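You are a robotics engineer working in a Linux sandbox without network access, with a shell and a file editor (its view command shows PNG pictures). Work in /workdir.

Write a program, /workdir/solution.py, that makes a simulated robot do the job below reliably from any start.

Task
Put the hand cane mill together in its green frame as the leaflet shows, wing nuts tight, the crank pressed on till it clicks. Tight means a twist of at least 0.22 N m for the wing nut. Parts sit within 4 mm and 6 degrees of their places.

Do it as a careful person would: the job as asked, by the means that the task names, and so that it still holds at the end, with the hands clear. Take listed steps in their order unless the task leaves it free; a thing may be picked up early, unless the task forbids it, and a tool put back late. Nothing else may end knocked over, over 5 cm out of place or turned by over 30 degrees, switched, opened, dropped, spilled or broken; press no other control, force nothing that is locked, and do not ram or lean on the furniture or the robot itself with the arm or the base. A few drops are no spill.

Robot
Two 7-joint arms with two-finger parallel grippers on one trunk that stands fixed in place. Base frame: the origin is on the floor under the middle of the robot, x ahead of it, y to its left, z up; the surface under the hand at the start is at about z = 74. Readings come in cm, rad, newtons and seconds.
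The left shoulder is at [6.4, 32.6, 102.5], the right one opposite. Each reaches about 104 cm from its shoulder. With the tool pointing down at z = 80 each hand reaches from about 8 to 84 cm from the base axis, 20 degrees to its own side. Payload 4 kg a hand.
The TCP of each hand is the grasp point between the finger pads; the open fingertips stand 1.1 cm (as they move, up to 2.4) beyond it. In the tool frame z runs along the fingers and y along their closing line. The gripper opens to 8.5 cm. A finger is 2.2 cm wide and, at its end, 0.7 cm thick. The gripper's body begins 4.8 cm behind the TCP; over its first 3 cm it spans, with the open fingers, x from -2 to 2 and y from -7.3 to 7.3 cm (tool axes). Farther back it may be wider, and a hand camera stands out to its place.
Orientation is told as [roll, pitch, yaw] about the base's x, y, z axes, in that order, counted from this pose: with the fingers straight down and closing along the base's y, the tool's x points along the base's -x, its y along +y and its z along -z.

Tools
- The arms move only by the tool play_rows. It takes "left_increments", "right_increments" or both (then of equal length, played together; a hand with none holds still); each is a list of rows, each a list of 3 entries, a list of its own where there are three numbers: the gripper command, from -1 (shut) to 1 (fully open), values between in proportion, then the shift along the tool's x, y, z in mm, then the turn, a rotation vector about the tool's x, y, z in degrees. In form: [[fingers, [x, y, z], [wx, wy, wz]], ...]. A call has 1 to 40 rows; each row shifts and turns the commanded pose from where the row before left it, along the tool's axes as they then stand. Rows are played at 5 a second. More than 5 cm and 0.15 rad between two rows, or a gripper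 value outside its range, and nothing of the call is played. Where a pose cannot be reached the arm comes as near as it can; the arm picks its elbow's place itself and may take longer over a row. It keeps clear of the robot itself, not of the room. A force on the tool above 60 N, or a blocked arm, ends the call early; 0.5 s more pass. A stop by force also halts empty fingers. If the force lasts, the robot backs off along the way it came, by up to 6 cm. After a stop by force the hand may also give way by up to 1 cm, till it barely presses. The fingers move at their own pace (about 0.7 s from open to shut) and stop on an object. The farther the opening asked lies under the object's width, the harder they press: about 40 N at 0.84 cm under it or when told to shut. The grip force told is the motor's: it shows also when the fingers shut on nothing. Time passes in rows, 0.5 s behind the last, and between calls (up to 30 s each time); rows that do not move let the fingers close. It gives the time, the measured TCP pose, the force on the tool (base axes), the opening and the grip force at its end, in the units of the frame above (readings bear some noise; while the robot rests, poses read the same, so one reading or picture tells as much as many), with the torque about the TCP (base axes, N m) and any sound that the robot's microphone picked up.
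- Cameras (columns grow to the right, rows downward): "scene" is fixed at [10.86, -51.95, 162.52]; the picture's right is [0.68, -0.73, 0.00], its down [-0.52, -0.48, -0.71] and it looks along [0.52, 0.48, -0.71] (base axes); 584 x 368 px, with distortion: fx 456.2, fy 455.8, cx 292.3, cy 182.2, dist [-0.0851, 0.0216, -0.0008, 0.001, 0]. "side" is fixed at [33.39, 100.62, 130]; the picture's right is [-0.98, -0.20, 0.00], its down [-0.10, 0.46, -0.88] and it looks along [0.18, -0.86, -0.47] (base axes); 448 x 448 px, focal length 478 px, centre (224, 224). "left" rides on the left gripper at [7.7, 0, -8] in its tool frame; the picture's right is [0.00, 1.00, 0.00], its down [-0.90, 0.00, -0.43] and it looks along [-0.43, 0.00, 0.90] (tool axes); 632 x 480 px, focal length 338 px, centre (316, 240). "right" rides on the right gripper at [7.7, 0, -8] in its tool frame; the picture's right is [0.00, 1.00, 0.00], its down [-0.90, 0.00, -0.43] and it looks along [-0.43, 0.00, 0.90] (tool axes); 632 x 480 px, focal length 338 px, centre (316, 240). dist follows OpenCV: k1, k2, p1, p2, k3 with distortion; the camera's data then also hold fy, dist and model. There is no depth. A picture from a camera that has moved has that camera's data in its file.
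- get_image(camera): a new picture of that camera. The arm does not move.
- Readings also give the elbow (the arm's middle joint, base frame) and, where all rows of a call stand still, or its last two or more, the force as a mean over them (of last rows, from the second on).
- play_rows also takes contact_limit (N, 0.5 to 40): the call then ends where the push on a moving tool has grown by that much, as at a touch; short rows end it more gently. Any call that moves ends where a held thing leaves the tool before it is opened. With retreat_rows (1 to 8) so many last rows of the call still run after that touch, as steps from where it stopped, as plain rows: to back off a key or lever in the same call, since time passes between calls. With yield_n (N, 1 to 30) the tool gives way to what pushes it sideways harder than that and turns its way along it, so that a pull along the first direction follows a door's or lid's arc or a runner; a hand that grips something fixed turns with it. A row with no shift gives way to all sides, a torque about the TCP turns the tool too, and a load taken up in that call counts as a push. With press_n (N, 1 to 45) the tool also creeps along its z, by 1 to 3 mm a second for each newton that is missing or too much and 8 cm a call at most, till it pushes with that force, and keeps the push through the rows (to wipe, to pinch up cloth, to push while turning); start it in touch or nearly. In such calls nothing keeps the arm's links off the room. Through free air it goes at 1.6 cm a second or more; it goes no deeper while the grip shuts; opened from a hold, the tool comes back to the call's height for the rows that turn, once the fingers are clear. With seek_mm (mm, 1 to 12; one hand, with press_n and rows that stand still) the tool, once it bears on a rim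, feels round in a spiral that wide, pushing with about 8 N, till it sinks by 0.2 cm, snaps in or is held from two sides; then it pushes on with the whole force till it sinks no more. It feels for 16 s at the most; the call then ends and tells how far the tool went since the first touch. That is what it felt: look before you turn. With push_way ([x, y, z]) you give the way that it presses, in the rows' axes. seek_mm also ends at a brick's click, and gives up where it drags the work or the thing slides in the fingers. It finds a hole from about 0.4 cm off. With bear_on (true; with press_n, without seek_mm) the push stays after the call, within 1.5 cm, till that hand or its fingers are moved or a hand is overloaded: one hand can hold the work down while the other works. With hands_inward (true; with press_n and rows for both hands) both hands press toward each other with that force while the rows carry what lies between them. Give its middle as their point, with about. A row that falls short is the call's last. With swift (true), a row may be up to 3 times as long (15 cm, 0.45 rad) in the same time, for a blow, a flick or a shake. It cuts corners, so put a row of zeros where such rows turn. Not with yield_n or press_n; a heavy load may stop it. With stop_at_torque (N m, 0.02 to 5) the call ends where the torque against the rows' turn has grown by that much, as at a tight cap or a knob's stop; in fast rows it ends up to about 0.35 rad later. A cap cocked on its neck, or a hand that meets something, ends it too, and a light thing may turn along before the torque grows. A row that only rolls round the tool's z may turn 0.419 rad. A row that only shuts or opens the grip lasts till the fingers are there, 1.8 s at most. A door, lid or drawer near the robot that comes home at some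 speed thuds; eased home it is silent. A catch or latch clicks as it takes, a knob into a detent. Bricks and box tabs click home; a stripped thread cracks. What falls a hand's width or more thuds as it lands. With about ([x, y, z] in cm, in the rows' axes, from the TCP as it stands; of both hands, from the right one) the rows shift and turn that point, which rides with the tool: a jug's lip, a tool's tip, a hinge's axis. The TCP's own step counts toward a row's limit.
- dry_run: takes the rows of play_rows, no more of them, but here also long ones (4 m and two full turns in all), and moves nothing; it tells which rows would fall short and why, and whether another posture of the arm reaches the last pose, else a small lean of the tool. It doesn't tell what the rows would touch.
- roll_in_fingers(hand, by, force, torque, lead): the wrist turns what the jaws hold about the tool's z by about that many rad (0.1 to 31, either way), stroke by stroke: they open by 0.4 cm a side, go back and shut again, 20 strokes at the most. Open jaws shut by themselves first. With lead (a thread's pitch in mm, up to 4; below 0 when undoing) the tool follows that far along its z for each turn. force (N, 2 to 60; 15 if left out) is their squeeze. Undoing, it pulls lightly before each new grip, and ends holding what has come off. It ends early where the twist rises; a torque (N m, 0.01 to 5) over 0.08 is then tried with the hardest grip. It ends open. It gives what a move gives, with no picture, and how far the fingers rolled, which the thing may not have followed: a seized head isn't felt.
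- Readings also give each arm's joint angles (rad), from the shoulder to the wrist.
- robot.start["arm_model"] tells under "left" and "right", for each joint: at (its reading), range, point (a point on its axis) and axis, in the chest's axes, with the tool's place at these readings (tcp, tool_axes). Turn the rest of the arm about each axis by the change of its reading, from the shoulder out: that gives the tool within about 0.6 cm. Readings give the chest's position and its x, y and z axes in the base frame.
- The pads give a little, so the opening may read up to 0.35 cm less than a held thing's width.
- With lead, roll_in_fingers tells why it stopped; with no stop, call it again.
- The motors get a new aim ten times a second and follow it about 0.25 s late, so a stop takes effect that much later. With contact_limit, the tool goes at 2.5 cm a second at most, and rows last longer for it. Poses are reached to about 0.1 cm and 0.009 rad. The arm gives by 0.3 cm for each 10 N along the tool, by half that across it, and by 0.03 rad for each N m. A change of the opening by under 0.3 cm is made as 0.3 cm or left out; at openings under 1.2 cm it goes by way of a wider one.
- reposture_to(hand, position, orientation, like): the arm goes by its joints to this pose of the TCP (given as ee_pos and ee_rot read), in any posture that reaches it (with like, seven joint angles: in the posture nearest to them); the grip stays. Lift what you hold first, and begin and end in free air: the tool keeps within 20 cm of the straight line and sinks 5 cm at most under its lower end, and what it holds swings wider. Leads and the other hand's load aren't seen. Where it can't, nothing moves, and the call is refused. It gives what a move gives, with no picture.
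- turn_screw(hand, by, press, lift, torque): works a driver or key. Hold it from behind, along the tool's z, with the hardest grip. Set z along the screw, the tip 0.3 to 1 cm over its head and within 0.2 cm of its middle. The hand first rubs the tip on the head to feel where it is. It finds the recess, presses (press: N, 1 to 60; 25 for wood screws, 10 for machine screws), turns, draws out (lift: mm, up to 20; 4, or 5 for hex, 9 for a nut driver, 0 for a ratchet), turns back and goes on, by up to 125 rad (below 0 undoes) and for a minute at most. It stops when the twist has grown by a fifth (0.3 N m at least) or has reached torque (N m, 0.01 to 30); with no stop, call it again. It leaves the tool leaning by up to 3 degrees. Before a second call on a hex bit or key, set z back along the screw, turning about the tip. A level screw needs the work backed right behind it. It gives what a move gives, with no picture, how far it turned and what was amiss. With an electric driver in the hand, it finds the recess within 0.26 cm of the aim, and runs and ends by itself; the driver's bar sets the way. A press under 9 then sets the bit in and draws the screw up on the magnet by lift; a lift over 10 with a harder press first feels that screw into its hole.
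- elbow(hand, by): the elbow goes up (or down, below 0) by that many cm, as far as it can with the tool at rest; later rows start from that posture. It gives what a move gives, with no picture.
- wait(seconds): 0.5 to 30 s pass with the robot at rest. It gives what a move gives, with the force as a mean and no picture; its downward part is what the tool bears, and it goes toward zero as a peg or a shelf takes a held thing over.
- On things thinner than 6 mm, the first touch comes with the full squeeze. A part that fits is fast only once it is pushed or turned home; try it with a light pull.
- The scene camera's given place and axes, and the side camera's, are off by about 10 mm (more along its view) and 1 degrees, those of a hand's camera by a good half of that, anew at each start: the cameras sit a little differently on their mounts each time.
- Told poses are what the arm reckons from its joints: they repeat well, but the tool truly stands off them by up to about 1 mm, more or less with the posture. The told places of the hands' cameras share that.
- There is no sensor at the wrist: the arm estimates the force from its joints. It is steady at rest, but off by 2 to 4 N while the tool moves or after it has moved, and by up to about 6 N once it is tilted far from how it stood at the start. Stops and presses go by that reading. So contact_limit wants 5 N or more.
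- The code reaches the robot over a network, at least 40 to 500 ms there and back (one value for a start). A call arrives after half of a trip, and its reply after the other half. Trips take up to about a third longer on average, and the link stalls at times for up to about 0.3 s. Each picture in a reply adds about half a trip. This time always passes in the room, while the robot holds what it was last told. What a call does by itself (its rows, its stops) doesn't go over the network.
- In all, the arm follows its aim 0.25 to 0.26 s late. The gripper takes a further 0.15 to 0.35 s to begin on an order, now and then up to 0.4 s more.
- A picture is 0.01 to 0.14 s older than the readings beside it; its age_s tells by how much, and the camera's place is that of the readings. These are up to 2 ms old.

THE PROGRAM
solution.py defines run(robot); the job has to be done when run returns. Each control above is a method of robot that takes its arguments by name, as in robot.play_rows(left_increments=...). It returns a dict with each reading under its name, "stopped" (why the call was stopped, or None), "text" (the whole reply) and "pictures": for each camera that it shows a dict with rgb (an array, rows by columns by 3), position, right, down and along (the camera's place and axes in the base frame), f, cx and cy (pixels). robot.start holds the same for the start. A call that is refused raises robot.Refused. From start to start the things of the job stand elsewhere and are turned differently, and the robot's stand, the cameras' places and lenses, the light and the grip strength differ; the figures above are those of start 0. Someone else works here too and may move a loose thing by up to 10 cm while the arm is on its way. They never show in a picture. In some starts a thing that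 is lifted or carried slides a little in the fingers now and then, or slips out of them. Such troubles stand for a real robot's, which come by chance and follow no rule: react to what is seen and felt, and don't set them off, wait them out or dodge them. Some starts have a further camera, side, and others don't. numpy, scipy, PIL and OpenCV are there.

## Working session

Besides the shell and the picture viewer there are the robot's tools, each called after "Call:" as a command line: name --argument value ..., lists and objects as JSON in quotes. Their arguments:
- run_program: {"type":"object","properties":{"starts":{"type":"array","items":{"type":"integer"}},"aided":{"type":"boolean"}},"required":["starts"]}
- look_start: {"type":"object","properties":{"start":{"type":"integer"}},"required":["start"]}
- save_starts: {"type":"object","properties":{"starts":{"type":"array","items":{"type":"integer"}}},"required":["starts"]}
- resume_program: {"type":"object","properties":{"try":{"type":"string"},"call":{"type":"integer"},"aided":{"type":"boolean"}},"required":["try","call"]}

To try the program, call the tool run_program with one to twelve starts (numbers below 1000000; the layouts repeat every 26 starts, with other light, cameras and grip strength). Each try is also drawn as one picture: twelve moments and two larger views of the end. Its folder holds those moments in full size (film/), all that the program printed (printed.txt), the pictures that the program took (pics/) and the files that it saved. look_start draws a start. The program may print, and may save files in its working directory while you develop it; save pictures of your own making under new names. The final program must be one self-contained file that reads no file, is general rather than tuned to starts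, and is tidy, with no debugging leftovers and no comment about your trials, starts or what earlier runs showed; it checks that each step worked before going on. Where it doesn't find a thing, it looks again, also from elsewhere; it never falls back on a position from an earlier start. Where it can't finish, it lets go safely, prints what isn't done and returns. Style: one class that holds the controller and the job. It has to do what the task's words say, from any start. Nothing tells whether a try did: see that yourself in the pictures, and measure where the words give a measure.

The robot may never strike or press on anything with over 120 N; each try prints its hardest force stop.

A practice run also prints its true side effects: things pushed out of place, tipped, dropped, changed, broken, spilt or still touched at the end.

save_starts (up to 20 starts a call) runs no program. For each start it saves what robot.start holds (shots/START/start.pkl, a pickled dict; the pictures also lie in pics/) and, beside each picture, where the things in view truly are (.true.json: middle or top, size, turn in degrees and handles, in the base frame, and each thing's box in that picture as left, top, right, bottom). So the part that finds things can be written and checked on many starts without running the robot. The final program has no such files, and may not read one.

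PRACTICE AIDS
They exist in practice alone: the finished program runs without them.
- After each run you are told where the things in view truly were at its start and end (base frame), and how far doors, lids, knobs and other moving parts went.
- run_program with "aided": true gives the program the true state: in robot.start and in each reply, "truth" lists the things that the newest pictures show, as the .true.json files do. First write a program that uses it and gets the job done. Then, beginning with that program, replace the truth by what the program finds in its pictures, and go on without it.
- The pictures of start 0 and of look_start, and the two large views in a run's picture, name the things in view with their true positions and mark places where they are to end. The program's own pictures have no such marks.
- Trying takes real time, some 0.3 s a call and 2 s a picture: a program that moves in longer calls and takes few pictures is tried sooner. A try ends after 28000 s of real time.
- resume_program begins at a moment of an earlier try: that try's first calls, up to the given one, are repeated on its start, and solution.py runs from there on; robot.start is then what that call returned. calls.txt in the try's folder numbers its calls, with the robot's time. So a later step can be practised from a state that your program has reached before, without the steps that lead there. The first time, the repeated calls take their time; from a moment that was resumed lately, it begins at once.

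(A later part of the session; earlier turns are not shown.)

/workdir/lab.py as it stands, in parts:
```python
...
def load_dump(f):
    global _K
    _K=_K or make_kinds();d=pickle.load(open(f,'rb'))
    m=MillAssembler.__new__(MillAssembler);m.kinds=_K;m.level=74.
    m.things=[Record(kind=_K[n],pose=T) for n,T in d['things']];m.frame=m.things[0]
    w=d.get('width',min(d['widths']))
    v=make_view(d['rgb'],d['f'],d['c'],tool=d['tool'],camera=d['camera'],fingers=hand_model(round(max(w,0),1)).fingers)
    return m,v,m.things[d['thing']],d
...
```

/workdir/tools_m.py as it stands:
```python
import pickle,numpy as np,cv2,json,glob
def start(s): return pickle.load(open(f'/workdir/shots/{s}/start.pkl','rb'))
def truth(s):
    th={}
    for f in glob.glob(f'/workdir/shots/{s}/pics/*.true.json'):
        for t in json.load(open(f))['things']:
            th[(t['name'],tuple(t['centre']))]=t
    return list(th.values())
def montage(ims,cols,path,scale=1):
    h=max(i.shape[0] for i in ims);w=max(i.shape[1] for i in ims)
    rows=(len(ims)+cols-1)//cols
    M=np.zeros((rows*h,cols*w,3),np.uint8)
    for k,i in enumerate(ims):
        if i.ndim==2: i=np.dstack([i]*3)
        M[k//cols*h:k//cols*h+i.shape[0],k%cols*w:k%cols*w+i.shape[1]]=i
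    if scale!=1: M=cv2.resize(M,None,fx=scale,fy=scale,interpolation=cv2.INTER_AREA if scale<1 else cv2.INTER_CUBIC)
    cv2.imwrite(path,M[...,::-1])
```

```bash
cd /workdir && cat exp/dev.py exp/main.py exp/nutp.py; cat lab.py ed.py; cat fake.py
```

```text
import pickle,time,base64,zlib,traceback
np.set_printoptions(precision=2,suppress=True,linewidth=190)
class Dev(MillAssembler):
    verbose=False;setbacks=[];aim=None;finding=False;truth=();clicked=False;n=0;clock=0;tag='';pic=0
    def log(self,*a):
        open('log.txt','a').write('%d t%.0f '%(self.n,self.clock)+' '.join(str(x) for x in a)+'\n')
    def call(self,name,**k):
        r=super().call(name,**k);self.n+=1;self.clock=r.get('clock',self.clock);self.last=r
        if name=='get_image':
            self.pic=self.n;self.truth=r.get('truth') or ()
            if isinstance(self.truth,dict): self.truth=self.truth.get('things',())
        elif name=='play_rows':
            h='left' if 'left_increments' in k else 'right'
            if self.verbose or r['stopped'] or len(k)>1 or abs(k[h+'_increments'][0][2][2]-4)<1e-3: self.log('  rows',len(k[h+'_increments']),{a:b for a,b in k.items() if 'incr' not in a},r[h+'_ee_pos'],'F',r[h+'_wrist_force'],'T',r[h+'_wrist_torque'][2],'w',r[h+'_gripper_width'],(r['stopped'] or '')[:110])
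            extra=[x for x in r if not x.startswith(('left_','right_','chest','clock','text','stopped','pictures','truth')) and 'joints allow' not in x]
            if extra: self.log('  extra',{x:r[x] for x in extra})
        else: self.log(' ',name,r['stopped'])
        return r
    def follow_route(self,arm,target):
        t=time.process_time();c=self.clock;ok=super().follow_route(arm,target)
        self.log(' route',arm.name,ok,target[:3,3],'err',np.round(apart(arm.at,target),2),'cpu%.1f %.0fs'%(time.process_time()-t,self.clock-c),np.array(self.last.get(arm.name+'_joint angles',0)));return ok
    def look(self,arm):
        v=super().look(arm);v.n=self.n;v.im=None;v.width=arm.width;self.view=v;return v
    def draw(self,v,thing,T):
        if v.im is None: v.im=cv2.resize(v.rgb,None,fx=1.5,fy=1.5,interpolation=cv2.INTER_CUBIC)
        C=inv(v.camera)@T;s=sight_of(v,thing.kind.model,C,self.blockers(v,thing),3);m=misses(s,place(C,s.points),0.9)[1]
        for p,w in zip(s.start,m): cv2.circle(v.im,tuple(np.round((p+.5)*1.5-.5).astype(int)),1,(0,255,255) if w>.4 else (255,0,0),-1)
        cv2.imwrite('o%04d.jpg'%v.n,v.im[...,::-1])
        return (s.length@np.minimum(1.3*m,1))/(s.length.sum()+60),s.length.sum()
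    def dump(self,v,what,thing,T):
        pickle.dump(dict(what=what,rgb=v.rgb,f=v.focal,c=v.centre+.5,tool=v.tool,camera=v.camera,widths=[a.width for a in self.arms],width=v.width,thing=([t is thing for t in self.things]+[True]).index(True),before=T,after=thing.pose,truth=self.truth,level=self.level,things=[(t.kind.name,t.pose) for t in self.things]),open('v%04d_%s.pkl'%(v.n,what),'wb'))
    def check_place(self,thing,v):
        T=thing.pose;ok=super().check_place(thing,v);d=untwist(inv(T)@thing.pose);self.dump(v,'place',thing,T)
        self.log(' place',thing.kind.name,ok,'q%.2f L%.0f'%self.draw(v,thing,thing.pose),place(thing.pose,thing.kind.model.middle),'d',d[:3],np.degrees(d[3:]));return ok
    def best_match(self,thing,views,*a,**k):
        m=super().best_match(thing,views,*a,**k)
        if self.finding:
            self.dump(views[-1],'find',thing,m.pose);self.log(' find',thing.kind.name,len(views),'q%.2f'%m.support,place(m.pose,thing.kind.model.middle),m.pose[2,:3],self.true(thing))
            if m.support: self.draw(views[-1],thing,m.pose)
        elif not hasattr(thing,'seen'): self.log(' survey',thing.kind.name,'q%.2f'%m.support,place(m.pose,thing.kind.model.middle))
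        return m
    def true(self,thing):
        w=thing.kind.name.split()
        return [(t['centre'],t['yaw'],t['tilt']) for t in self.truth if all(x in t['name'] for x in w)]
    def find_again(self,thing):
        self.finding=True;self.log('FIND',thing.kind.name)
        try: super().find_again(thing)
        finally: self.finding=False
    def plan_drag(self,thing):
        t=time.process_time();f=super().plan_drag(thing);self.log('DRAG',f and (f.arm.name,f.by,f.tool[:3,2],f.tool[:3,0]),'cpu%.1f'%(time.process_time()-t));return f
    def set_aside(self,arm):
        self.log('ASIDE');super().set_aside(arm)
    def check_grip(self,arm,v):
        G=arm.grip.tool;th=arm.held;T=th.pose
        try: super().check_grip(arm,v)
        finally:
            d=untwist(shift(z=-1.5)@inv(arm.grip.tool)@G@shift(z=1.5));self.dump(v,'grip',th,T)
            self.log(' grip',th.kind.name,'q%.2f L%.0f'%self.draw(v,th,th.pose),'d',d[:3],np.degrees(d[3:]),'w',arm.width)
    def drift(self,v,near):
        D=self.D=super().drift(v,near);self.log(' drift q%.2f L%.0f'%self.draw(v,self.frame,D@self.frame.pose),place(D,near)-near,np.degrees(untwist(D)[3:]));return D
    def sight(self,arm,stop):
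        p=super().sight(arm,stop);d=arm.held.pose@inv(p[-1])
        self.log(' off seat',arm.held.pose[:3,3]-p[-1][:3,3],np.degrees(untwist(d)[3:]));return p
    def sits(self,arm,thing,seat):
        ok=super().sits(arm,thing,seat);self.dump(self.view,'sits',thing,seat);self.log('SITS',thing.kind.name,ok,'q%.2f L%.0f'%self.draw(self.view,thing,self.D@thing.pose),thing.pose[:3,3]-seat[:3,3],np.degrees(untwist(thing.pose@inv(seat))[3:]));return ok
    def measure_nut(self,arm,nut,near,seat):
        T=super().measure_nut(arm,nut,near,seat);self.dump(self.view,'nut',nut,near);self.log(' nut','q%.2f L%.0f'%self.draw(self.view,nut,self.D@nut.pose),nut.pose[:3,3]-seat[:3,3],'vs hand',T[:3,3]-near[:3,3]);return T
    def tighten(self,arm,idle):
        ok=super().tighten(arm,idle);self.log(' tighten',ok,arm.torque[2],idle,arm.width);return ok
    def plan(self,thing,step):
        t=time.process_time();leg=super().plan(thing,step)
        if not leg: self.log('PLAN none',thing.kind.name);return leg
        def de(T):
            z=T[:3,2];return 'lean%.0f@%.0f cam%.0f'%(np.degrees(np.arccos(-z[2].clip(-1,1))),np.degrees(np.arctan2(z[1],z[0])),np.degrees(np.arctan2(T[1,0],T[0,0])))
        self.log('PLAN',thing.kind.name,leg.arm.name,'held' if leg.arm.held else '','w%.1f cost%.1f legs%d'%(leg.grasp.width,leg.cost,leg.legs),de(thing.pose@leg.grasp.tool),'->',de(leg.stop.pose@leg.grasp.tool),leg.stop.pose[:3,3],'cpu%.1f'%(time.process_time()-t));return leg
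    def calibrate(self,arm,views):
        super().calibrate(arm,views);x=untwist(inv(MOUNT)@arm.mount);self.log('CAL',arm.name,x[:3],np.degrees(x[3:]),self.frame.pose[:3,3],np.degrees(untwist(self.frame.pose)[5]).round(2))
    def survey(self):
        super().survey()
        self.log('SURVEY',[(t.kind.name,place(t.pose,t.kind.model.middle)[:2].round(1).tolist()) for t in self.things])
    def report(self,trouble):
        self.log('TROUBLE',trouble,[l.strip()[-40:] for l in traceback.format_exc().split('\n') if 'File' in l][-4:]);print(self.n,trouble)
    def fit(self,step):
        self.k=[i for i,s in enumerate(make_steps()) if s.name==step.name and np.allclose(s.seats[0],step.seats[0])][0];super().fit(step)
    def advance(self,thing,step):
        self.save();return super().advance(thing,step)
    def save(self):
        st=dict(k=self.k,level=self.level,clock=self.clock,n=self.n,things=[dict(vars(t),kind=t.kind.name) for t in self.things],arms=[dict(vars(a),held=[t is a.held for t in self.things].index(True) if a.held else None) for a in self.arms])
        pickle.dump(st,open('s%04d.pkl'%self.n,'wb'));self.log('STATE step',self.k)
    def load(self,st):
        self.kinds=make_kinds();self.level=st['level'];self.k=st['k'];self.n=st['n'];self.clock=st['clock']
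        self.things=[Record(**dict(dict(seen=True,seats=[]),**dict(t,kind=self.kinds[t['kind']]))) for t in st['things']];self.frame=self.things[0]
        self.arms=[Record(**dict(dict(dict(way_out=[]),**a),held=None if a['held'] is None else self.things[a['held']])) for a in st['arms']]
class Counting:
    def __init__(s,robot): s.r=robot;s.start=robot.start;s.Refused=robot.Refused
    def __getattr__(s,n): return getattr(s.r,n)
    def dry_run(s,**k):
        r=s.r.dry_run(**k);s.m.n+=1
        if 'short' in r['text']: s.m.log('  dry',r['text'][:200])
        return r
def start_dev(robot):
    c=Counting(robot)
    if STATE: m=Dev.__new__(Dev);m.robot=c;m.load(pickle.loads(zlib.decompress(base64.b64decode(STATE))));m.last={}
    else: m=Dev(c);m.k=0;m.last={}
    c.m=m
    return m
def run(robot):
    m=start_dev(robot)
    try:
        if not STATE: m.survey()
        else: m.call('wait',seconds=0.5)
        for step in make_steps()[m.k:STOP]: m.fit(step)
        m.k=STOP;m.save();print('DONE')
    except Exception as e:
        m.log(traceback.format_exc());print(repr(e)[:200])
    m.stand_clear()
    if robot.start.get('truth'): m.log(m.call('get_image',camera='scene').get('truth'))
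    print('k',m.k,'n',m.n)

def run(robot):
    global SKIM
    m=start_dev(robot);m.call('wait',seconds=0.5);step=make_steps()[10];m.verbose=True
    sf=m.set_fingers
    def set_fingers(arm,o):
        sf(arm,o)
        if o<3.5: v=m.look(arm);cv2.imwrite('c%04d.jpg'%m.n,cv2.resize(v.rgb[230:400,200:430,::-1],None,fx=2,fy=2,interpolation=cv2.INTER_CUBIC))
    m.set_fingers=set_fingers
    nuts=[t for t in m.things if t.kind.name=='wing nut']
    j=0
    for i in range(16):
        th=min(nuts,key=lambda t:t.pose[0,3]+100*(t.pose[2,2]>.5))
        if th.pose[2,2]>.5: break
        SKIM=(0.0,0.0,0.06,0.06,0.12,0.12,0.18,0.18,0.24,0.24,.3,.3)[j%12]
        try:
            if not th.seen: m.find_again(th)
            leg=m.plan(th,step)
            if leg.grasp.width<1: continue
            m.log('TRY',SKIM,th.pose[2,:3])
            if not m.take(th,leg): continue
            j+=1
            arm=leg.arm;T=arm.at;m.lift(arm,leg.start)
            S=pose(T[:3,3])@turn(Z,(25 if i%8<4 else -25))@pose(rot=T[:3,:3])
            m.glide(arm,moved(S,0.5*Z));m.feel(arm,moved(S,-0.0*Z),force=5,pace=.15);m.let_go(arm,4.6)
        except RuntimeError as e: m.report(e);th.seen=False
import pickle,sys,glob,time
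exec(compile(''.join(open(f).read() for f in sorted(glob.glob('/workdir/src/[a-y]_*.py'))),'src','exec'))
from tools_m import montage
np.set_printoptions(precision=3,suppress=True,linewidth=170)
def overlay(view,model,T,blockers=(),k=1,im=None,col=None):
    s=sight_of(view,model,T,blockers,3)
    if im is None: im=cv2.resize(view.rgb,None,fx=k,fy=k,interpolation=cv2.INTER_CUBIC)
    m=misses(s,place(T,s.points),0.9)[1]
    for p,w in zip(s.start,m): cv2.circle(im,tuple(np.round((p+.5)*k-.5).astype(int)),1 if k>1 else 0,col or ((0,255,255) if w>.4 else (255,0,0)),-1)
    return im
def campose(p): return pose(p['position'],Rotation.from_matrix(np.array([p['right'],p['down'],p['along']]).T).as_matrix())
_K=None
def load_dump(f):
    global _K
    _K=_K or make_kinds();d=pickle.load(open(f,'rb'))
    m=MillAssembler.__new__(MillAssembler);m.kinds=_K;m.level=74.
    m.things=[Record(kind=_K[n],pose=T) for n,T in d['things']];m.frame=m.things[0]
    w=d.get('width',min(d['widths']))
    v=make_view(d['rgb'],d['f'],d['c'],tool=d['tool'],camera=d['camera'],fingers=hand_model(round(max(w,0),1)).fingers)
    return m,v,m.things[d['thing']],d
def load_state(f):
    global _K
    _K=_K or make_kinds();st=pickle.load(open(f,'rb'))
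    m=MillAssembler.__new__(MillAssembler);m.kinds=_K;m.level=st['level'];m.k=st['k']
    m.things=[Record(**dict(dict(seen=True,seats=[]),**dict(t,kind=_K[t['kind']]))) for t in st['things']];m.frame=m.things[0]
    m.arms=[Record(**dict(a,held=None if a['held'] is None else m.things[a['held']])) for a in st['arms']]
    return m
def de(T):
    z=T[:3,2];return 'lean%.0f@%.0f cam%.0f'%(np.degrees(np.arccos(-z[2].clip(-1,1))),np.degrees(np.arctan2(z[1],z[0])),np.degrees(np.arctan2(T[1,0],T[0,0])))
def sub(f,a,b):
    f='/workdir/src/'+f+'.py' if '/' not in f else f
    s=open(f).read();assert s.count(a)==1,(f,a,s.count(a));open(f,'w').write(s.replace(a,b))
def method(f,name,new):
    """replace a method/function by name"""
    import re
    f='/workdir/src/'+f+'.py' if '/' not in f else f
    s=open(f).read();m=re.search(r'^( *)def '+name+r'\(',s,re.M);assert m,name
    ind=m.group(1);rest=s[m.end():];e=re.search(r'\n+(?= {0,%d}[^ \n])'%len(ind),rest)
    end=m.end()+(e.start() if e else len(rest.rstrip('\n')))
    open(f,'w').write(s[:m.start()]+new.strip('\n')+s[end:])
"""kinematic stand-in for the robot: tests planning and routes offline"""
from lab import *
from tools_m import start,truth
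NAMES={'tall bearing block':'tall block','short bearing block':'short block','mill crank':'crank'}
LAY=pickle.load(open('/workdir/tmp/lay.pkl','rb'));K=make_kinds();STEPS=make_steps()
def true_things(tr,flip=0):
    out=[]
    for t in tr:
        k=K.get(NAMES.get(t['name'],t['name']))
        if not k: continue
        yaw=t['yaw']+{'crank':0,'wing nut':0,'short roller':180,'long roller':180}.get(k.name,90)
        if 'roller' in k.name: yaw=(yaw+90)%180-90+180*flip
        if any(o.kind is k and np.hypot(*(place(o.pose,k.model.middle)[:2]-t['centre'][:2]))<1 for o in out): continue
        out.append(new_thing(k,shift(*t['centre'][:2],74)@turn(Z,yaw)@k.lies[0].pose))
    return out
def new_thing(k,T,fitted=False): return Record(kind=k,pose=T,fitted=fitted,source=None,seats=[],seen=True)
def track(arm,P):
    q=arm.joints;ok=True;P=[T for A,B in zip(P,P[1:]) for T in sweep(A,B,0,3)]
    for a,c in zip(*postures(arm,P)):
        d=np.abs(a-q);d[:,[0,2]]*=min(1,2*abs(q[1]));sing=abs(q[5])<.3
        e=d.max(1)+0.15*np.where(np.isfinite(c),c,1e3);i=e.argmin()
        if d[i].max()>(1.7 if sing else 1.0) or e[i]>100: ok=False
        q=a[i]
    return q,ok
class Bot:
    class Refused(Exception): pass
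    def __init__(s,n): s.start=start(n)
    def dry_run(s,**k):
        (name,rows),=k.items();arm=s.m.arms[name[0]=='r'];P=[arm.at]
        for r in rows: P.append(P[-1]@twist(np.r_[np.array(r[1])/10,np.radians(r[2])]))
        return dict(text='' if track(arm,P)[1] else 'short')
class Fake(MillAssembler):
    def __init__(s,n,flip=0):
        super().__init__(Bot(n));s.robot.m=s;s.kinds=K;yc,yl=LAY[n%26];s.notes=[];s.rows=0;s.level=74.
        s.frame=new_thing(K['frame'],shift(64,yc,74),True)
        s.things=[s.frame,new_thing(K['leaflet'],shift(85.7,yl,74),True)]+true_things(truth(n),flip)
        for a in s.arms: s.reposture(a,moved(leaning(15,-20*a.side,0),(56,-52*a.side,102)));a.parked=True;a.idle_twist=0
    def call(s,name,**k): return {}
    def reposture(s,arm,T): s.set_tool(arm,T);arm.joints=posture_for(arm,T);arm.wound=0
    def play(s,arm,poses,**o):
        s.rows+=len(poses)+3
        if not reaches(arm,poses[-1:]).all(): s.notes.append('UNREACH')
        q,ok=track(arm,[arm.at]+poses)
        if not ok: s.notes.append('UNWIND')
        if not o and len(poses)>1 and min(s.room_for(arm,T) for T in poses)<-0.05: s.notes.append('HIT%.2f'%min(s.room_for(arm,T) for T in poses))
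        s.reposture(arm,poses[-1]);arm.joints=q;arm.width=arm.opening or s.leg.grasp.width;return True
    def look(s,arm): return Record(tool=arm.at)
    def check_place(s,*a): return True
    def check_grip(s,*a): pass
    def drift(s,*a): return np.eye(4)
    def find_again(s,t): t.seen=True
    def screw_down(s,arm,stop): arm.held=None
    def press_on(s,*a): s.notes.append('crank '+de(s.leg.arm.at))
    def sits(s,arm,t,seat): t.pose=seat;return True
    def feel(s,arm,*poses,**o):
        if o.get('pace')==0.12: return False
        return super().feel(arm,*poses,**o)
    def report(s,t): s.notes.append('!'+str(t))
    def plan(s,t,step):
        leg=super().plan(t,step)
        if leg: s.leg=leg
        return leg
    def take(s,t,leg):
        s.notes.append('%s w%.1f c%.1f %s'%(leg.arm.name[0],leg.grasp.width,leg.cost,de(t.pose@leg.grasp.tool)));return super().take(t,leg)
    def drag(s,t):
        p=t.pose;super().drag(t);s.notes.append('nudge->%s'%place(t.pose,t.kind.model.middle)[:2].round())
    def do(s,k):
        s.notes=[];t=time.process_time();step=STEPS[k]
        try: s.fit(step);ok=True
        except LookupError: ok=False
        n=[x for i,x in enumerate(s.notes) if i==0 or x!=s.notes[i-1]]
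        return ok,' | '.join(n[:7])+' %.0fs'%(time.process_time()-t)
    def skip(s,k):
        step=STEPS[k];c=[t for t in s.things if t.kind.name==step.name and not t.fitted]
        if c: c[0].pose=s.frame.pose@step.seats[0];c[0].fitted=True
        else: s.things.append(new_thing(K[step.name],s.frame.pose@step.seats[0],True))
        for a in s.arms: a.held=None;s.reposture(a,moved(leaning(15,-20*a.side,0),(56,-52*a.side,102)));a.parked=True
if __name__=='__main__':
    for n in map(int,sys.argv[1:]):
        m=Fake(n)
        for k,step in enumerate(STEPS):
            c=[t for t in m.things if t.kind.name==step.name and not t.fitted]
            if not c: print(n,step.name,'missing');m.skip(k);continue
            at={id(t):place(t.pose,t.kind.model.middle)[:2].round() for t in c}
            ok,txt=m.do(k)
            if not ok: m.skip(k)
            if not ok or any(w in txt for w in ('!','UN','HIT','nudge')) or txt.count('|')>(step.name in('wing nut','crank')): print(n,'ok ' if ok else 'FAIL',step.name,[at[id(t)] for t in c if t.fitted],txt,flush=True)
```

```bash
cd /workdir && ls runs/031_start16 | grep find | tr '\n' ' '; grep -n "FIND" -A8 runs/031_start16/log.txt | cut -c1-200 | tail -50
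```

```text
v0481_find.pkl v0484_find.pkl v0487_find.pkl v0490_find.pkl v0493_find.pkl v0496_find.pkl v0499_find.pkl v0502_find.pkl v0505_find.pkl v0508_find.pkl v0511_find.pkl v0514_find.pkl v0517_find.pkl v0523_find.pkl v0526_find.pkl v0529_find.pkl v0532_find.pkl v0535_find.pkl v0540_find.pkl v0543_find.pkl v0546_find.pkl v0551_find.pkl v0554_find.pkl v0557_find.pkl v0560_find.pkl v0563_find.pkl v0566_find.pkl v0569_find.pkl v0572_find.pkl v0575_find.pkl v0578_find.pkl v0581_find.pkl v0584_find.pkl v0587_find.pkl v0590_find.pkl v0593_find.pkl 494:477 t871 FIND wing nut
495-479 t878  route right True [ 56.37 -26.54  92.53] err [0.05 0.32] cpu0.1 7s [ 0.2   0.35  0.09  1.97 -0.08  0.39  0.07]
496-481 t880  find wing nut 1 q0.34 [ 61.89 -15.24  92.65] [ 0. -0.  1.] []
497-483 t884  route right True [ 54.11 -31.36  91.2 ] err [0.03 0.27] cpu0.0 4s [ 0.22  0.34  0.29  2.07 -0.5   0.35 -0.62]
498-484 t884  find wing nut 2 q0.34 [ 61.89 -15.24  92.65] [ 0. -0.  1.] []
499-486 t892  route right True [ 52.96 -22.44  91.2 ] err [0.21 0.37] cpu0.0 7s [ 0.1   0.34 -0.18  2.05  0.35  0.34  0.79]
500-487 t892  find wing nut 3 q0.32 [ 54.85 -15.89  75.04] [ 0. -0.  1.] []
501-489 t897  route right True [ 60.73 -24.51  98.53] err [0.09 0.14] cpu0.0 5s [ 0.2   0.36  0.07  1.72 -0.04  0.63  0.04]
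502-490 t897  find wing nut 1 q0.32 [ 71.29 -12.59  74.62] [-0.19  0.96 -0.19] []
```

```bash
cd /workdir && for s in 2 5 8 11 23; do echo == $s; ls runs/031_start$s | grep -c find; grep -E "FIND| find |TROUBLE" runs/031_start$s/log.txt | cut -c1-130 | head -14; done
```

```text
== 2
327
131 t256 TROUBLE the hand was stopped on its way ['File "solution.py", line 1340, in insert', 'File "solution.py", line 897, in tr
133 t261 FIND tall block
137 t267  find tall block 1 q0.66 [ 39.8  -21.41  75.53] [-1. -0. -0.] []
140 t272  find tall block 2 q0.74 [ 39.79 -21.43  75.51] [-1.  0.  0.] []
286 t492 TROUBLE it found no way there; nothing moved ['File "solution.py", line 1562, in call', 'File "solution.py", line 794, in
645 t1126 TROUBLE the crank doesn't sit right ['File "solution.py", line 1516, in fit', 'ile "solution.py", line 1640, in advance'
646 t1128 FIND crank
650 t1135  find crank 1 q0.34 [ 61.92 -16.5   75.22] [-0.  0.  1.] []
653 t1139  find crank 2 q0.33 [ 80.55 -20.14  75.22] [0. 0. 1.] []
656 t1144  find crank 1 q0.30 [ 60.79 -13.95  75.22] [-0. -0. -1.] []
659 t1148  find crank 2 q0.29 [ 66.07 -13.96  75.22] [0. 0. 1.] []
662 t1152  find crank 1 q0.45 [ 82.27 -26.26  75.22] [0. 0. 1.] []
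665 t1156  find crank 2 q0.44 [ 82.08 -24.4   75.21] [ 0.  0. -1.] []
668 t1163  find crank 3 q0.43 [ 82.13 -25.05  75.21] [ 0.  0. -1.] []
== 5
45
254 t414 FIND short block
258 t417  find short block 1 q0.67 [ 48.34 -17.47  75.65] [0. 0. 1.] []
261 t422  find short block 2 q0.77 [ 48.35 -17.48  75.64] [0. 0. 1.] []
331 t514 FIND wing nut
335 t520  find wing nut 1 q0.62 [52.15 -0.42 74.66] [-0.19  0.96 -0.19] []
338 t524  find wing nut 2 q0.67 [52.13 -0.45 74.66] [-0.19  0.96 -0.19] []
344 t548 FIND wing nut
348 t552  find wing nut 1 q0.57 [ 34.34 -29.43  74.67] [-0.19  0.96 -0.19] []
351 t556  find wing nut 2 q0.61 [ 34.32 -29.46  74.68] [-0.19  0.96 -0.19] []
351 t556 FIND wing nut
354 t561  find wing nut 1 q0.37 [ 21.11 -22.48  74.67] [ 0.19  0.96 -0.19] []
357 t564  find wing nut 1 q0.53 [ 34.31 -29.45  74.67] [ 0.19  0.96 -0.19] []
360 t568  find wing nut 2 q0.62 [ 34.3  -29.49  74.67] [-0.19  0.96 -0.19] []
360 t568 TROUBLE no grip takes the wing nut to its place ['File "solution.py", line 1516, in fit', 'ile "solution.py", line 1640, 
== 8
4
298 t587 FIND wing nut
304 t600  find wing nut 1 q0.61 [79.    1.64 74.7 ] [-0.19  0.96 -0.19] []
307 t606  find wing nut 2 q0.68 [79.    1.66 74.69] [-0.19  0.96 -0.19] []
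314 t629 FIND wing nut
318 t635  find wing nut 1 q0.64 [69.55 18.16 74.7 ] [ 0.19  0.96 -0.19] []
321 t640  find wing nut 2 q0.61 [69.56 18.13 74.69] [ 0.19  0.96 -0.19] []
== 11
2
74 t159 FIND pulp strainer
78 t163  find pulp strainer 1 q0.49 [99.61 45.59 75.34] [0. 0. 1.] []
81 t167  find pulp strainer 2 q0.50 [99.54 45.59 75.34] [0. 0. 1.] []
== 23
32
173 t299 TROUBLE the tall block doesn't go in ['File "solution.py", line 1516, in fit', 'ile "solution.py", line 1640, in advance'
198 t328 TROUBLE the tall block doesn't go in ['File "solution.py", line 1516, in fit', 'ile "solution.py", line 1640, in advance'
299 t509 TROUBLE the hand was stopped on its way ['File "solution.py", line 1340, in insert', 'File "solution.py", line 897, in tr
301 t514 FIND short block
307 t524  find short block 1 q0.70 [ 59.95 -18.89  75.51] [-1.  0.  0.] []
310 t528  find short block 2 q0.71 [ 59.94 -18.89  75.5 ] [-1.  0.  0.] []
390 t667 TROUBLE it found no way there; nothing moved ['File "solution.py", line 1562, in call', 'File "solution.py", line 794, in
423 t707 TROUBLE the gear guard doesn't go in ['File "solution.py", line 1516, in fit', 'ile "solution.py", line 1640, in advance'
486 t814 FIND wing nut
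492 t824  find wing nut 1 q0.58 [55.36 19.47 74.64] [-0.19  0.96 -0.19] []
495 t829  find wing nut 2 q0.62 [55.37 19.45 74.6 ] [-0.19  0.96 -0.19] []
498 t843 TROUBLE there is no clear way for the hand ['ile "solution.py", line 1640, in advance', 'ile "solution.py", line 1458, in
499 t845 FIND wing nut
502 t849  find wing nut 1 q0.60 [55.35 19.45 74.64] [-0.19  0.96 -0.19] []
```

```bash
cd /workdir && python - <<'P'
from lab import *
ims=[]
for n in (481,484,487,490):
    m,v,th,d=load_dump('runs/031_start16/v%04d_find.pkl'%n);ims.append(v.rgb)
cv2.imwrite('tmp/a.jpg',np.vstack([np.hstack(ims[:2]),np.hstack(ims[2:])])[...,::-1])
P
sed -n 470,494p runs/031_start16/log.txt | cut -c1-220
```

```text
455 t834   rows 1 {} [65.87, -4.38, 95.03] F [-1.0, -0.4, 0.7] T 0.59 w 0.36 
455 t834  tighten True 0.59 0.006153846153846154 0.36
457 t835  drift q0.82 L1997 [ 0.03  0.07 -0.02] [-0.19  0.14 -0.08]
457 t835  nut q0.68 L334 [0.01 0.01 0.03] vs hand [-0.03  0.01  0.03]
459 t837  drift q0.77 L1767 [0.04 0.09 0.07] [-0.11  0.1  -0.06]
459 t837 SITS wing nut True q0.63 L281 [ 0.03  0.01 -0.01] [ 0.01  0.   -0.01]
459 t837 STATE step 11
459 t837 PLAN wing nut right  w3.4 cost11.1 legs2 lean1@4 cam178 -> lean66@-48 cam-64 [ 43.84 -11.72  74.47] cpu0.7
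462 t849  route right True [ 59.13 -25.96  85.55] err [0.14 0.47] cpu0.1 12s [-0.21  0.81 -0.62  1.45  0.5   1.03  2.6 ]
463 t849  place wing nut True q0.63 L272 [ 59.74 -25.99  74.62] d [0.04 0.01 0.02] [ 0.12 -0.67  0.14]
464 t852   rows 10 {'contact_limit': 7} [59.16, -26.05, 80.56] F [-1.1, -0.2, 1.5] T -0.05 w 4.68 
465 t852  place wing nut True q0.61 L372 [ 59.72 -25.97  74.62] d [-0.01  0.01  0.02] [ 0.25 -0.96  0.26]
466 t855   rows 7 {'contact_limit': 7} [59.3, -26.02, 77.24] F [-0.2, -0.8, 0.4] T 0.05 w 4.68 
467 t856   rows 4 {'contact_limit': 7} [59.21, -25.94, 76.55] F [0.5, -0.3, 0.0] T 0.07 w 4.68 
468 t858   rows 10 {'contact_limit': 5} [59.21, -25.92, 76.24] F [-0.4, -0.2, 2.0] T 0.03 w 4.12 stopped in row 7 (right hand): the force on the tool changed by as much as was asked; the commanded pose now l
472 t864   rows 4 {'contact_limit': 25} [59.26, -26.02, 78.25] F [-0.2, 0.1, -2.5] T 0.02 w 3.35 
473 t864  grip wing nut q0.66 L466 d [0.   0.01 0.  ] [ 0.01  0.01 -0.05] w 3.35
473 t864 STATE step 11
473 t864 PLAN wing nut right held w3.4 cost9.8 legs2 lean1@5 cam177 -> lean66@-48 cam-64 [ 43.84 -11.72  74.47] cpu0.7
475 t866   rows 40 {} [59.2, -26.05, 87.65] F [-0.4, 0.3, -0.8] T 0.01 w 2.12 stopped in row 4 (right hand): the held thing left the tool; the commanded pose is now the measured one
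475 t866 TROUBLE the hand was stopped on its way ['le "solution.py", line 1301, in put_down', 'File "solution.py", line 897, in travel', 'solution.py", line 1574, in follow_route', '"solution.py", line 883, in follow_rou
476 t868   wait None
477 t871   rows 11 {'contact_limit': 20} [59.23, -26.1, 92.65] F [-0.8, -0.8, -1.4] T -0.01 w 0.0 
477 t871 STATE step 11
477 t871 FIND wing nut
```

View /workdir/tmp/a.jpg

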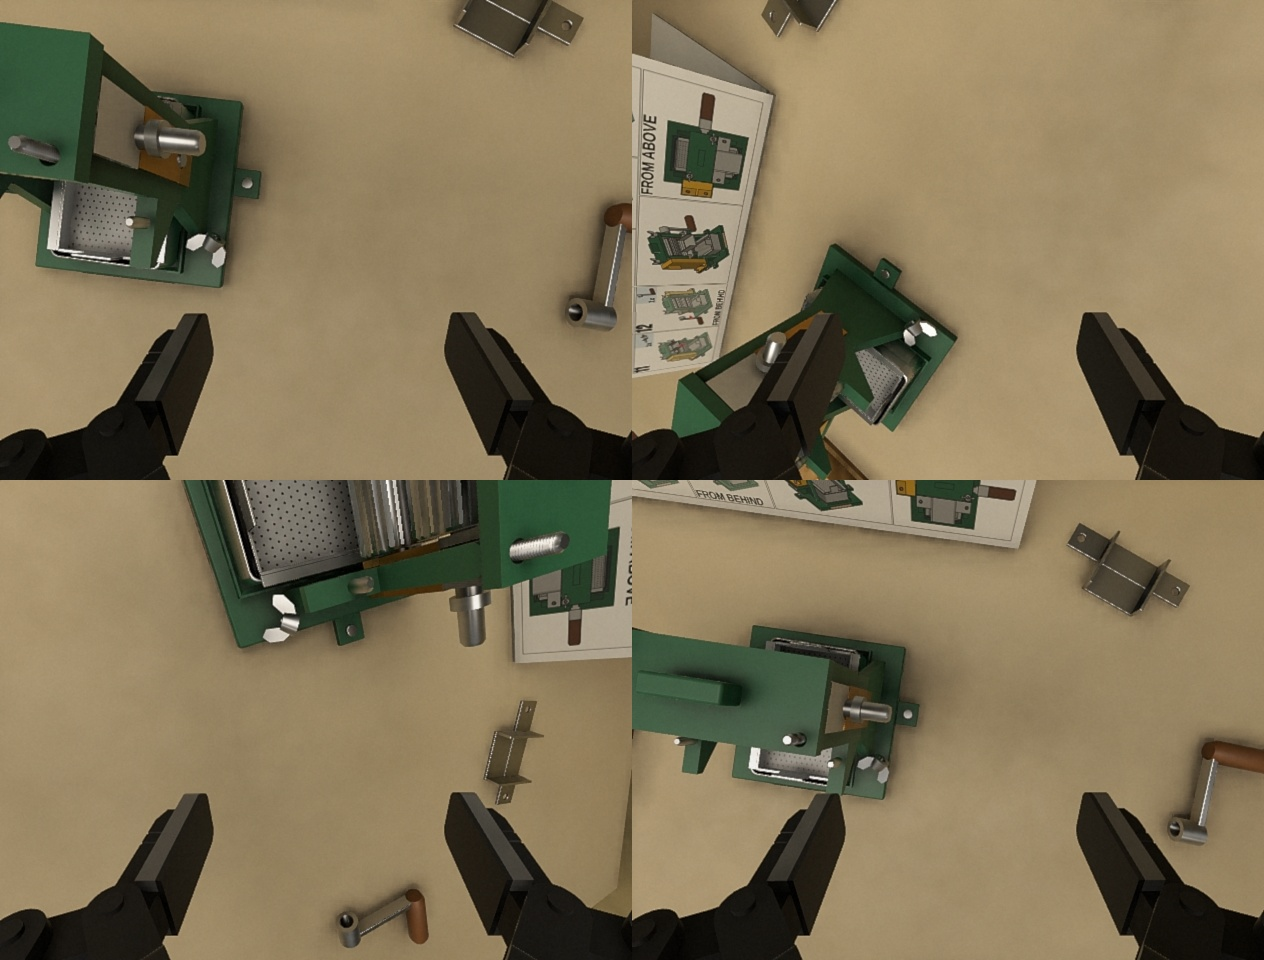

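```bash
cd /workdir && for f in runs/*/log.txt; do grep -H "held thing left" $f | cut -c1-140; done
```

```text
runs/012_start0/log.txt:92 t160   rows 7 {} [56.73, 11.46, 92.93] F [2.3, -0.2, 1.0] w 0.0 stopped in row 7 (left hand): the held thing left
runs/013_start2/log.txt:80 t165   rows 25 {} [68.02, 26.77, 96.0] F [0.7, 1.3, 0.4] w 0.0 stopped in row 6 (left hand): the held thing left 
runs/014_start2/log.txt:80 t163   rows 25 {} [68.02, 26.73, 95.78] F [1.1, 0.8, 0.5] w 0.0 stopped in row 6 (left hand): the held thing left
runs/014_start4/log.txt:269 t470   rows 16 {} [70.11, -15.48, 97.68] F [-0.3, -0.6, -1.5] w 0.0 stopped in row 11 (right hand): the held thi
runs/018_start0/log.txt:289 t471   rows 1 {} [56.88, -29.01, 76.18] F [4.0, -2.4, 1.1] w 1.13 stopped in row 1 (right hand): the held thing 
runs/024_start0/log.txt:539 t943   rows 22 {} [50.67, 3.13, 89.44] F [1.6, 1.1, -1.8] T 0.25 w 1.33 stopped in row 7 (right hand): the held 
runs/026_start23/log.txt:57 t132   rows 25 {} [74.02, 34.81, 91.8] F [-0.2, -0.3, -1.5] T 0.0 w 0.0 stopped in row 5 (left hand): the held t
runs/026_start3/log.txt:445 t933   rows 15 {} [56.01, -26.49, 92.65] F [0.0, -0.4, -1.7] T -0.08 w 0.0 stopped in row 5 (right hand): the he
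runs/026_start3/log.txt:465 t966   rows 15 {} [56.57, -24.42, 98.07] F [-0.8, -0.4, -1.4] T -0.07 w 0.0 stopped in row 9 (right hand): the h
runs/026_start7/log.txt:534 t1125   rows 15 {'stop_at_torque': 0.35} [62.56, 4.96, 95.67] F [0.2, 1.7, 1.4] T -0.16 w 0.0 stopped in row 14 
runs/030_start0/log.txt:492 t699   rows 1 {} [55.15, -28.12, 76.52] F [1.8, 1.8, 2.4] T 0.26 w 3.2 stopped in row 1 (right hand): the held t
runs/031_start16/log.txt:475 t866   rows 40 {} [59.2, -26.05, 87.65] F [-0.4, 0.3, -0.8] T 0.01 w 2.12 stopped in row 4 (right hand): the he
runs/031_start2/log.txt:131 t256   rows 29 {} [36.95, -17.83, 94.56] F [1.2, 0.0, 1.3] T 0.11 w 0.0 stopped in row 5 (right hand): the held 
runs/031_start23/log.txt:299 t509   rows 20 {} [53.66, -13.19, 99.03] F [-2.8, -0.9, 0.1] T 0.11 w 0.0 stopped in row 7 (left hand): the hel
```

```bash
cd /workdir && grep -h " survey " runs/03*/log.txt runs/026*/log.txt | awk '{k=$4" "$5; for(i=5;i<=7;i++) if($i ~ /^q0/){q=substr($i,2); if(i==5)k=$4}; a[k]=a[k]" "q} END{for(k in a) print k":"a[k]}'; sed -n '/^645 /,$p' runs/031_start2/log.txt | grep -E "find|FIND|place|TROUB" | cut -c1-120 | awk 'NR<50'
```

```text
top bridge: 0.79 0.88 0.90 0.85 0.89 0.84 0.88 0.85 0.82 0.88 0.83 0.85
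gear guard: 0.73 0.82 0.80 0.78 0.84 0.78 0.87 0.77 0.80 0.85 0.82 0.77
pulp strainer: 0.64 0.77 0.83 0.76 0.83 0.72 0.83 0.76 0.74 0.83 0.83 0.78
long roller: 0.58 0.65 0.63 0.67 0.66 0.61 0.68 0.68 0.58 0.67 0.65 0.60
wing nut: 0.62 0.53 0.67 0.64 0.73 0.66 0.63 0.59 0.73 0.56 0.71 0.61 0.64 0.61 0.61 0.61 0.60 0.57 0.72 0.55 0.62 0.56 0.70 0.66
roller rest: 0.48 0.80 0.78 0.77 0.82 0.55 0.77 0.77 0.69 0.83 0.74 0.54
short roller: 0.60 0.65 0.64 0.69 0.67 0.61 0.71 0.69 0.54 0.67 0.65 0.63
leaflet: 0.74 0.67 0.84 0.95 0.95 0.95 0.83 0.95 0.95 0.95 0.93 0.94
frame: 0.62 0.59 0.77 0.74 0.47 0.67 0.58 0.76 0.53 0.48 0.57 0.70
feed chute: 0.78 0.75 0.75 0.77 0.75 0.81 0.79 0.78 0.74 0.75 0.81 0.80
short block: 0.62 0.59 0.70 0.64 0.68 0.56 0.67 0.65 0.74 0.71 0.72 0.66 0.74 0.73 0.68 0.66 0.65 0.63 0.72 0.69 0.69 0.61 0.73 0.64
crank: 0.71 0.74 0.80 0.78 0.80 0.84 0.78 0.75 0.75 0.77 0.73 0.78
tall block: 0.71 0.65 0.73 0.70 0.74 0.69 0.75 0.71 0.76 0.73 0.75 0.75 0.76 0.73 0.75 0.72 0.68 0.64 0.76 0.72 0.70 0.70 0.75 0.75
juice pan: 0.75 0.80 0.76 0.80 0.81 0.79 0.70 0.71 0.68 0.73 0.66 0.71
645 t1126 TROUBLE the crank doesn't sit right ['File "solution.py", line 1516, in fit', 'ile "solution.py", line 1640, i
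646 t1128 FIND crank
650 t1135  find crank 1 q0.34 [ 61.92 -16.5   75.22] [-0.  0.  1.] []
653 t1139  find crank 2 q0.33 [ 80.55 -20.14  75.22] [0. 0. 1.] []
656 t1144  find crank 1 q0.30 [ 60.79 -13.95  75.22] [-0. -0. -1.] []
659 t1148  find crank 2 q0.29 [ 66.07 -13.96  75.22] [0. 0. 1.] []
662 t1152  find crank 1 q0.45 [ 82.27 -26.26  75.22] [0. 0. 1.] []
665 t1156  find crank 2 q0.44 [ 82.08 -24.4   75.21] [ 0.  0. -1.] []
668 t1163  find crank 3 q0.43 [ 82.13 -25.05  75.21] [ 0.  0. -1.] []
674 t1174  find crank 1 q0.36 [73.21 -7.36 75.22] [-0.  0.  1.] []
677 t1178  find crank 2 q0.26 [79.76  3.57 75.22] [ 0. -0.  1.] []
680 t1184  find crank 1 q0.41 [81.21 -4.25 75.22] [ 0.  0. -1.] []
683 t1189  find crank 2 q0.43 [81.03 -2.   75.21] [-0.  0. -1.] []
688 t1197  find crank 1 q0.27 [ 59.79 -15.97  75.22] [-0.  0.  1.] []
691 t1201  find crank 2 q0.29 [51.85 -7.58 75.22] [-0.  0.  1.] []
696 t1209  find crank 1 q0.35 [52.1  -3.44 75.22] [-0.  0. -1.] []
699 t1213  find crank 2 q0.34 [51.96 -2.65 75.22] [ 0. -0.  1.] []
702 t1220  find crank 3 q0.24 [ 60.42 -14.16  75.22] [-0.  0. -1.] []
707 t1227  find crank 1 q0.03 [ 52.92 -55.92  75.22] [-0.  0. -1.] []
710 t1231  find crank 2 q0.00 [ 68.19 -38.98  75.18] [ 0. -0.  1.] []
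713 t1235  find crank 1 q0.39 [ 98.01 -36.21  75.22] [0. 0. 1.] []
716 t1239  find crank 2 q0.28 [ 90.54 -36.77  75.21] [ 0. -0.  1.] []
719 t1244  find crank 1 q0.04 [ 34.79 -54.29  75.22] [-0.  0. -1.] []
722 t1248  find crank 2 q0.00 [ 68.21 -39.22  75.18] [ 0. -0.  1.] []
727 t1255  find crank 1 q0.40 [64.45 25.25 75.22] [0. 0. 1.] []
730 t1259  find crank 2 q0.32 [63.88 28.64 75.22] [-0.  0. -1.] []
733 t1265  find crank 3 q0.35 [64.46 25.3  75.23] [-0.  0.  1.] []
736 t1270  find crank 1 q0.30 [86.23 11.88 75.22] [0. 0. 1.] []
739 t1274  find crank 2 q0.27 [87.61 10.91 75.23] [ 0.  0. -1.] []
742 t1278  find crank 1 q0.40 [45.96 25.12 75.22] [-0.  0.  1.] []
745 t1282  find crank 2 q0.35 [56.24 16.31 75.23] [-0.  0.  1.] []
748 t1288  find crank 3 q0.32 [46.24 21.81 75.21] [-0. -0. -1.] []
751 t1292  find crank 1 q0.28 [50.87 34.95 75.22] [-0.  0.  1.] []
754 t1296  find crank 2 q0.48 [48.85 33.65 75.22] [-0.  0.  1.] []
759 t1307  place crank False q0.30 L790 [48.85 33.65 75.22] d [0. 0. 0.] [0. 0. 0.]
759 t1307 FIND crank
764 t1317  find crank 1 q0.39 [45.57 25.41 75.22] [ 0. -0.  1.] []
767 t1321  find crank 2 q0.37 [46.14 22.25 75.23] [ 0. -0. -1.] []
770 t1328  find crank 3 q0.33 [45.61 25.45 75.22] [ 0. -0.  1.] []
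773 t1333  find crank 1 q0.34 [46.02 22.09 75.22] [-0.  0. -1.] []
776 t1337  find crank 2 q0.34 [45.99 22.03 75.21] [ 0. -0. -1.] []
779 t1344  find crank 3 q0.32 [46.   21.97 75.21] [ 0. -0. -1.] []
782 t1348  find crank 1 q0.26 [48.93 33.61 75.22] [-0.  0.  1.] []
785 t1352  find crank 2 q0.29 [48.99 33.65 75.23] [0. 0. 1.] []
788 t1355  find crank 1 q0.41 [64.48 25.31 75.22] [-0.  0.  1.] []
791 t1359  find crank 2 q0.35 [64.49 25.32 75.22] [-0.  0.  1.] []
794 t1366  find crank 3 q0.36 [63.88 28.69 75.23] [-0.  0. -1.] []
797 t1370  find crank 1 q0.47 [48.32 33.85 75.22] [ 0. -0.  1.] []
800 t1374  find crank 2 q0.44 [49.15 33.63 75.22] [ 0. -0.  1.] []
```

```bash
cd /workdir && python - <<'P'
from lab import *
ims=[]
for n in (650,653,656,659):
    m,v,th,d=load_dump('runs/031_start2/v%04d_find.pkl'%n);ims.append(v.rgb)
cv2.imwrite('tmp/a.jpg',cv2.resize(np.vstack([np.hstack(ims[:2]),np.hstack(ims[2:])])[...,::-1],None,fx=.8,fy=.8,interpolation=cv2.INTER_AREA))
P
```

```text
(no output)
```

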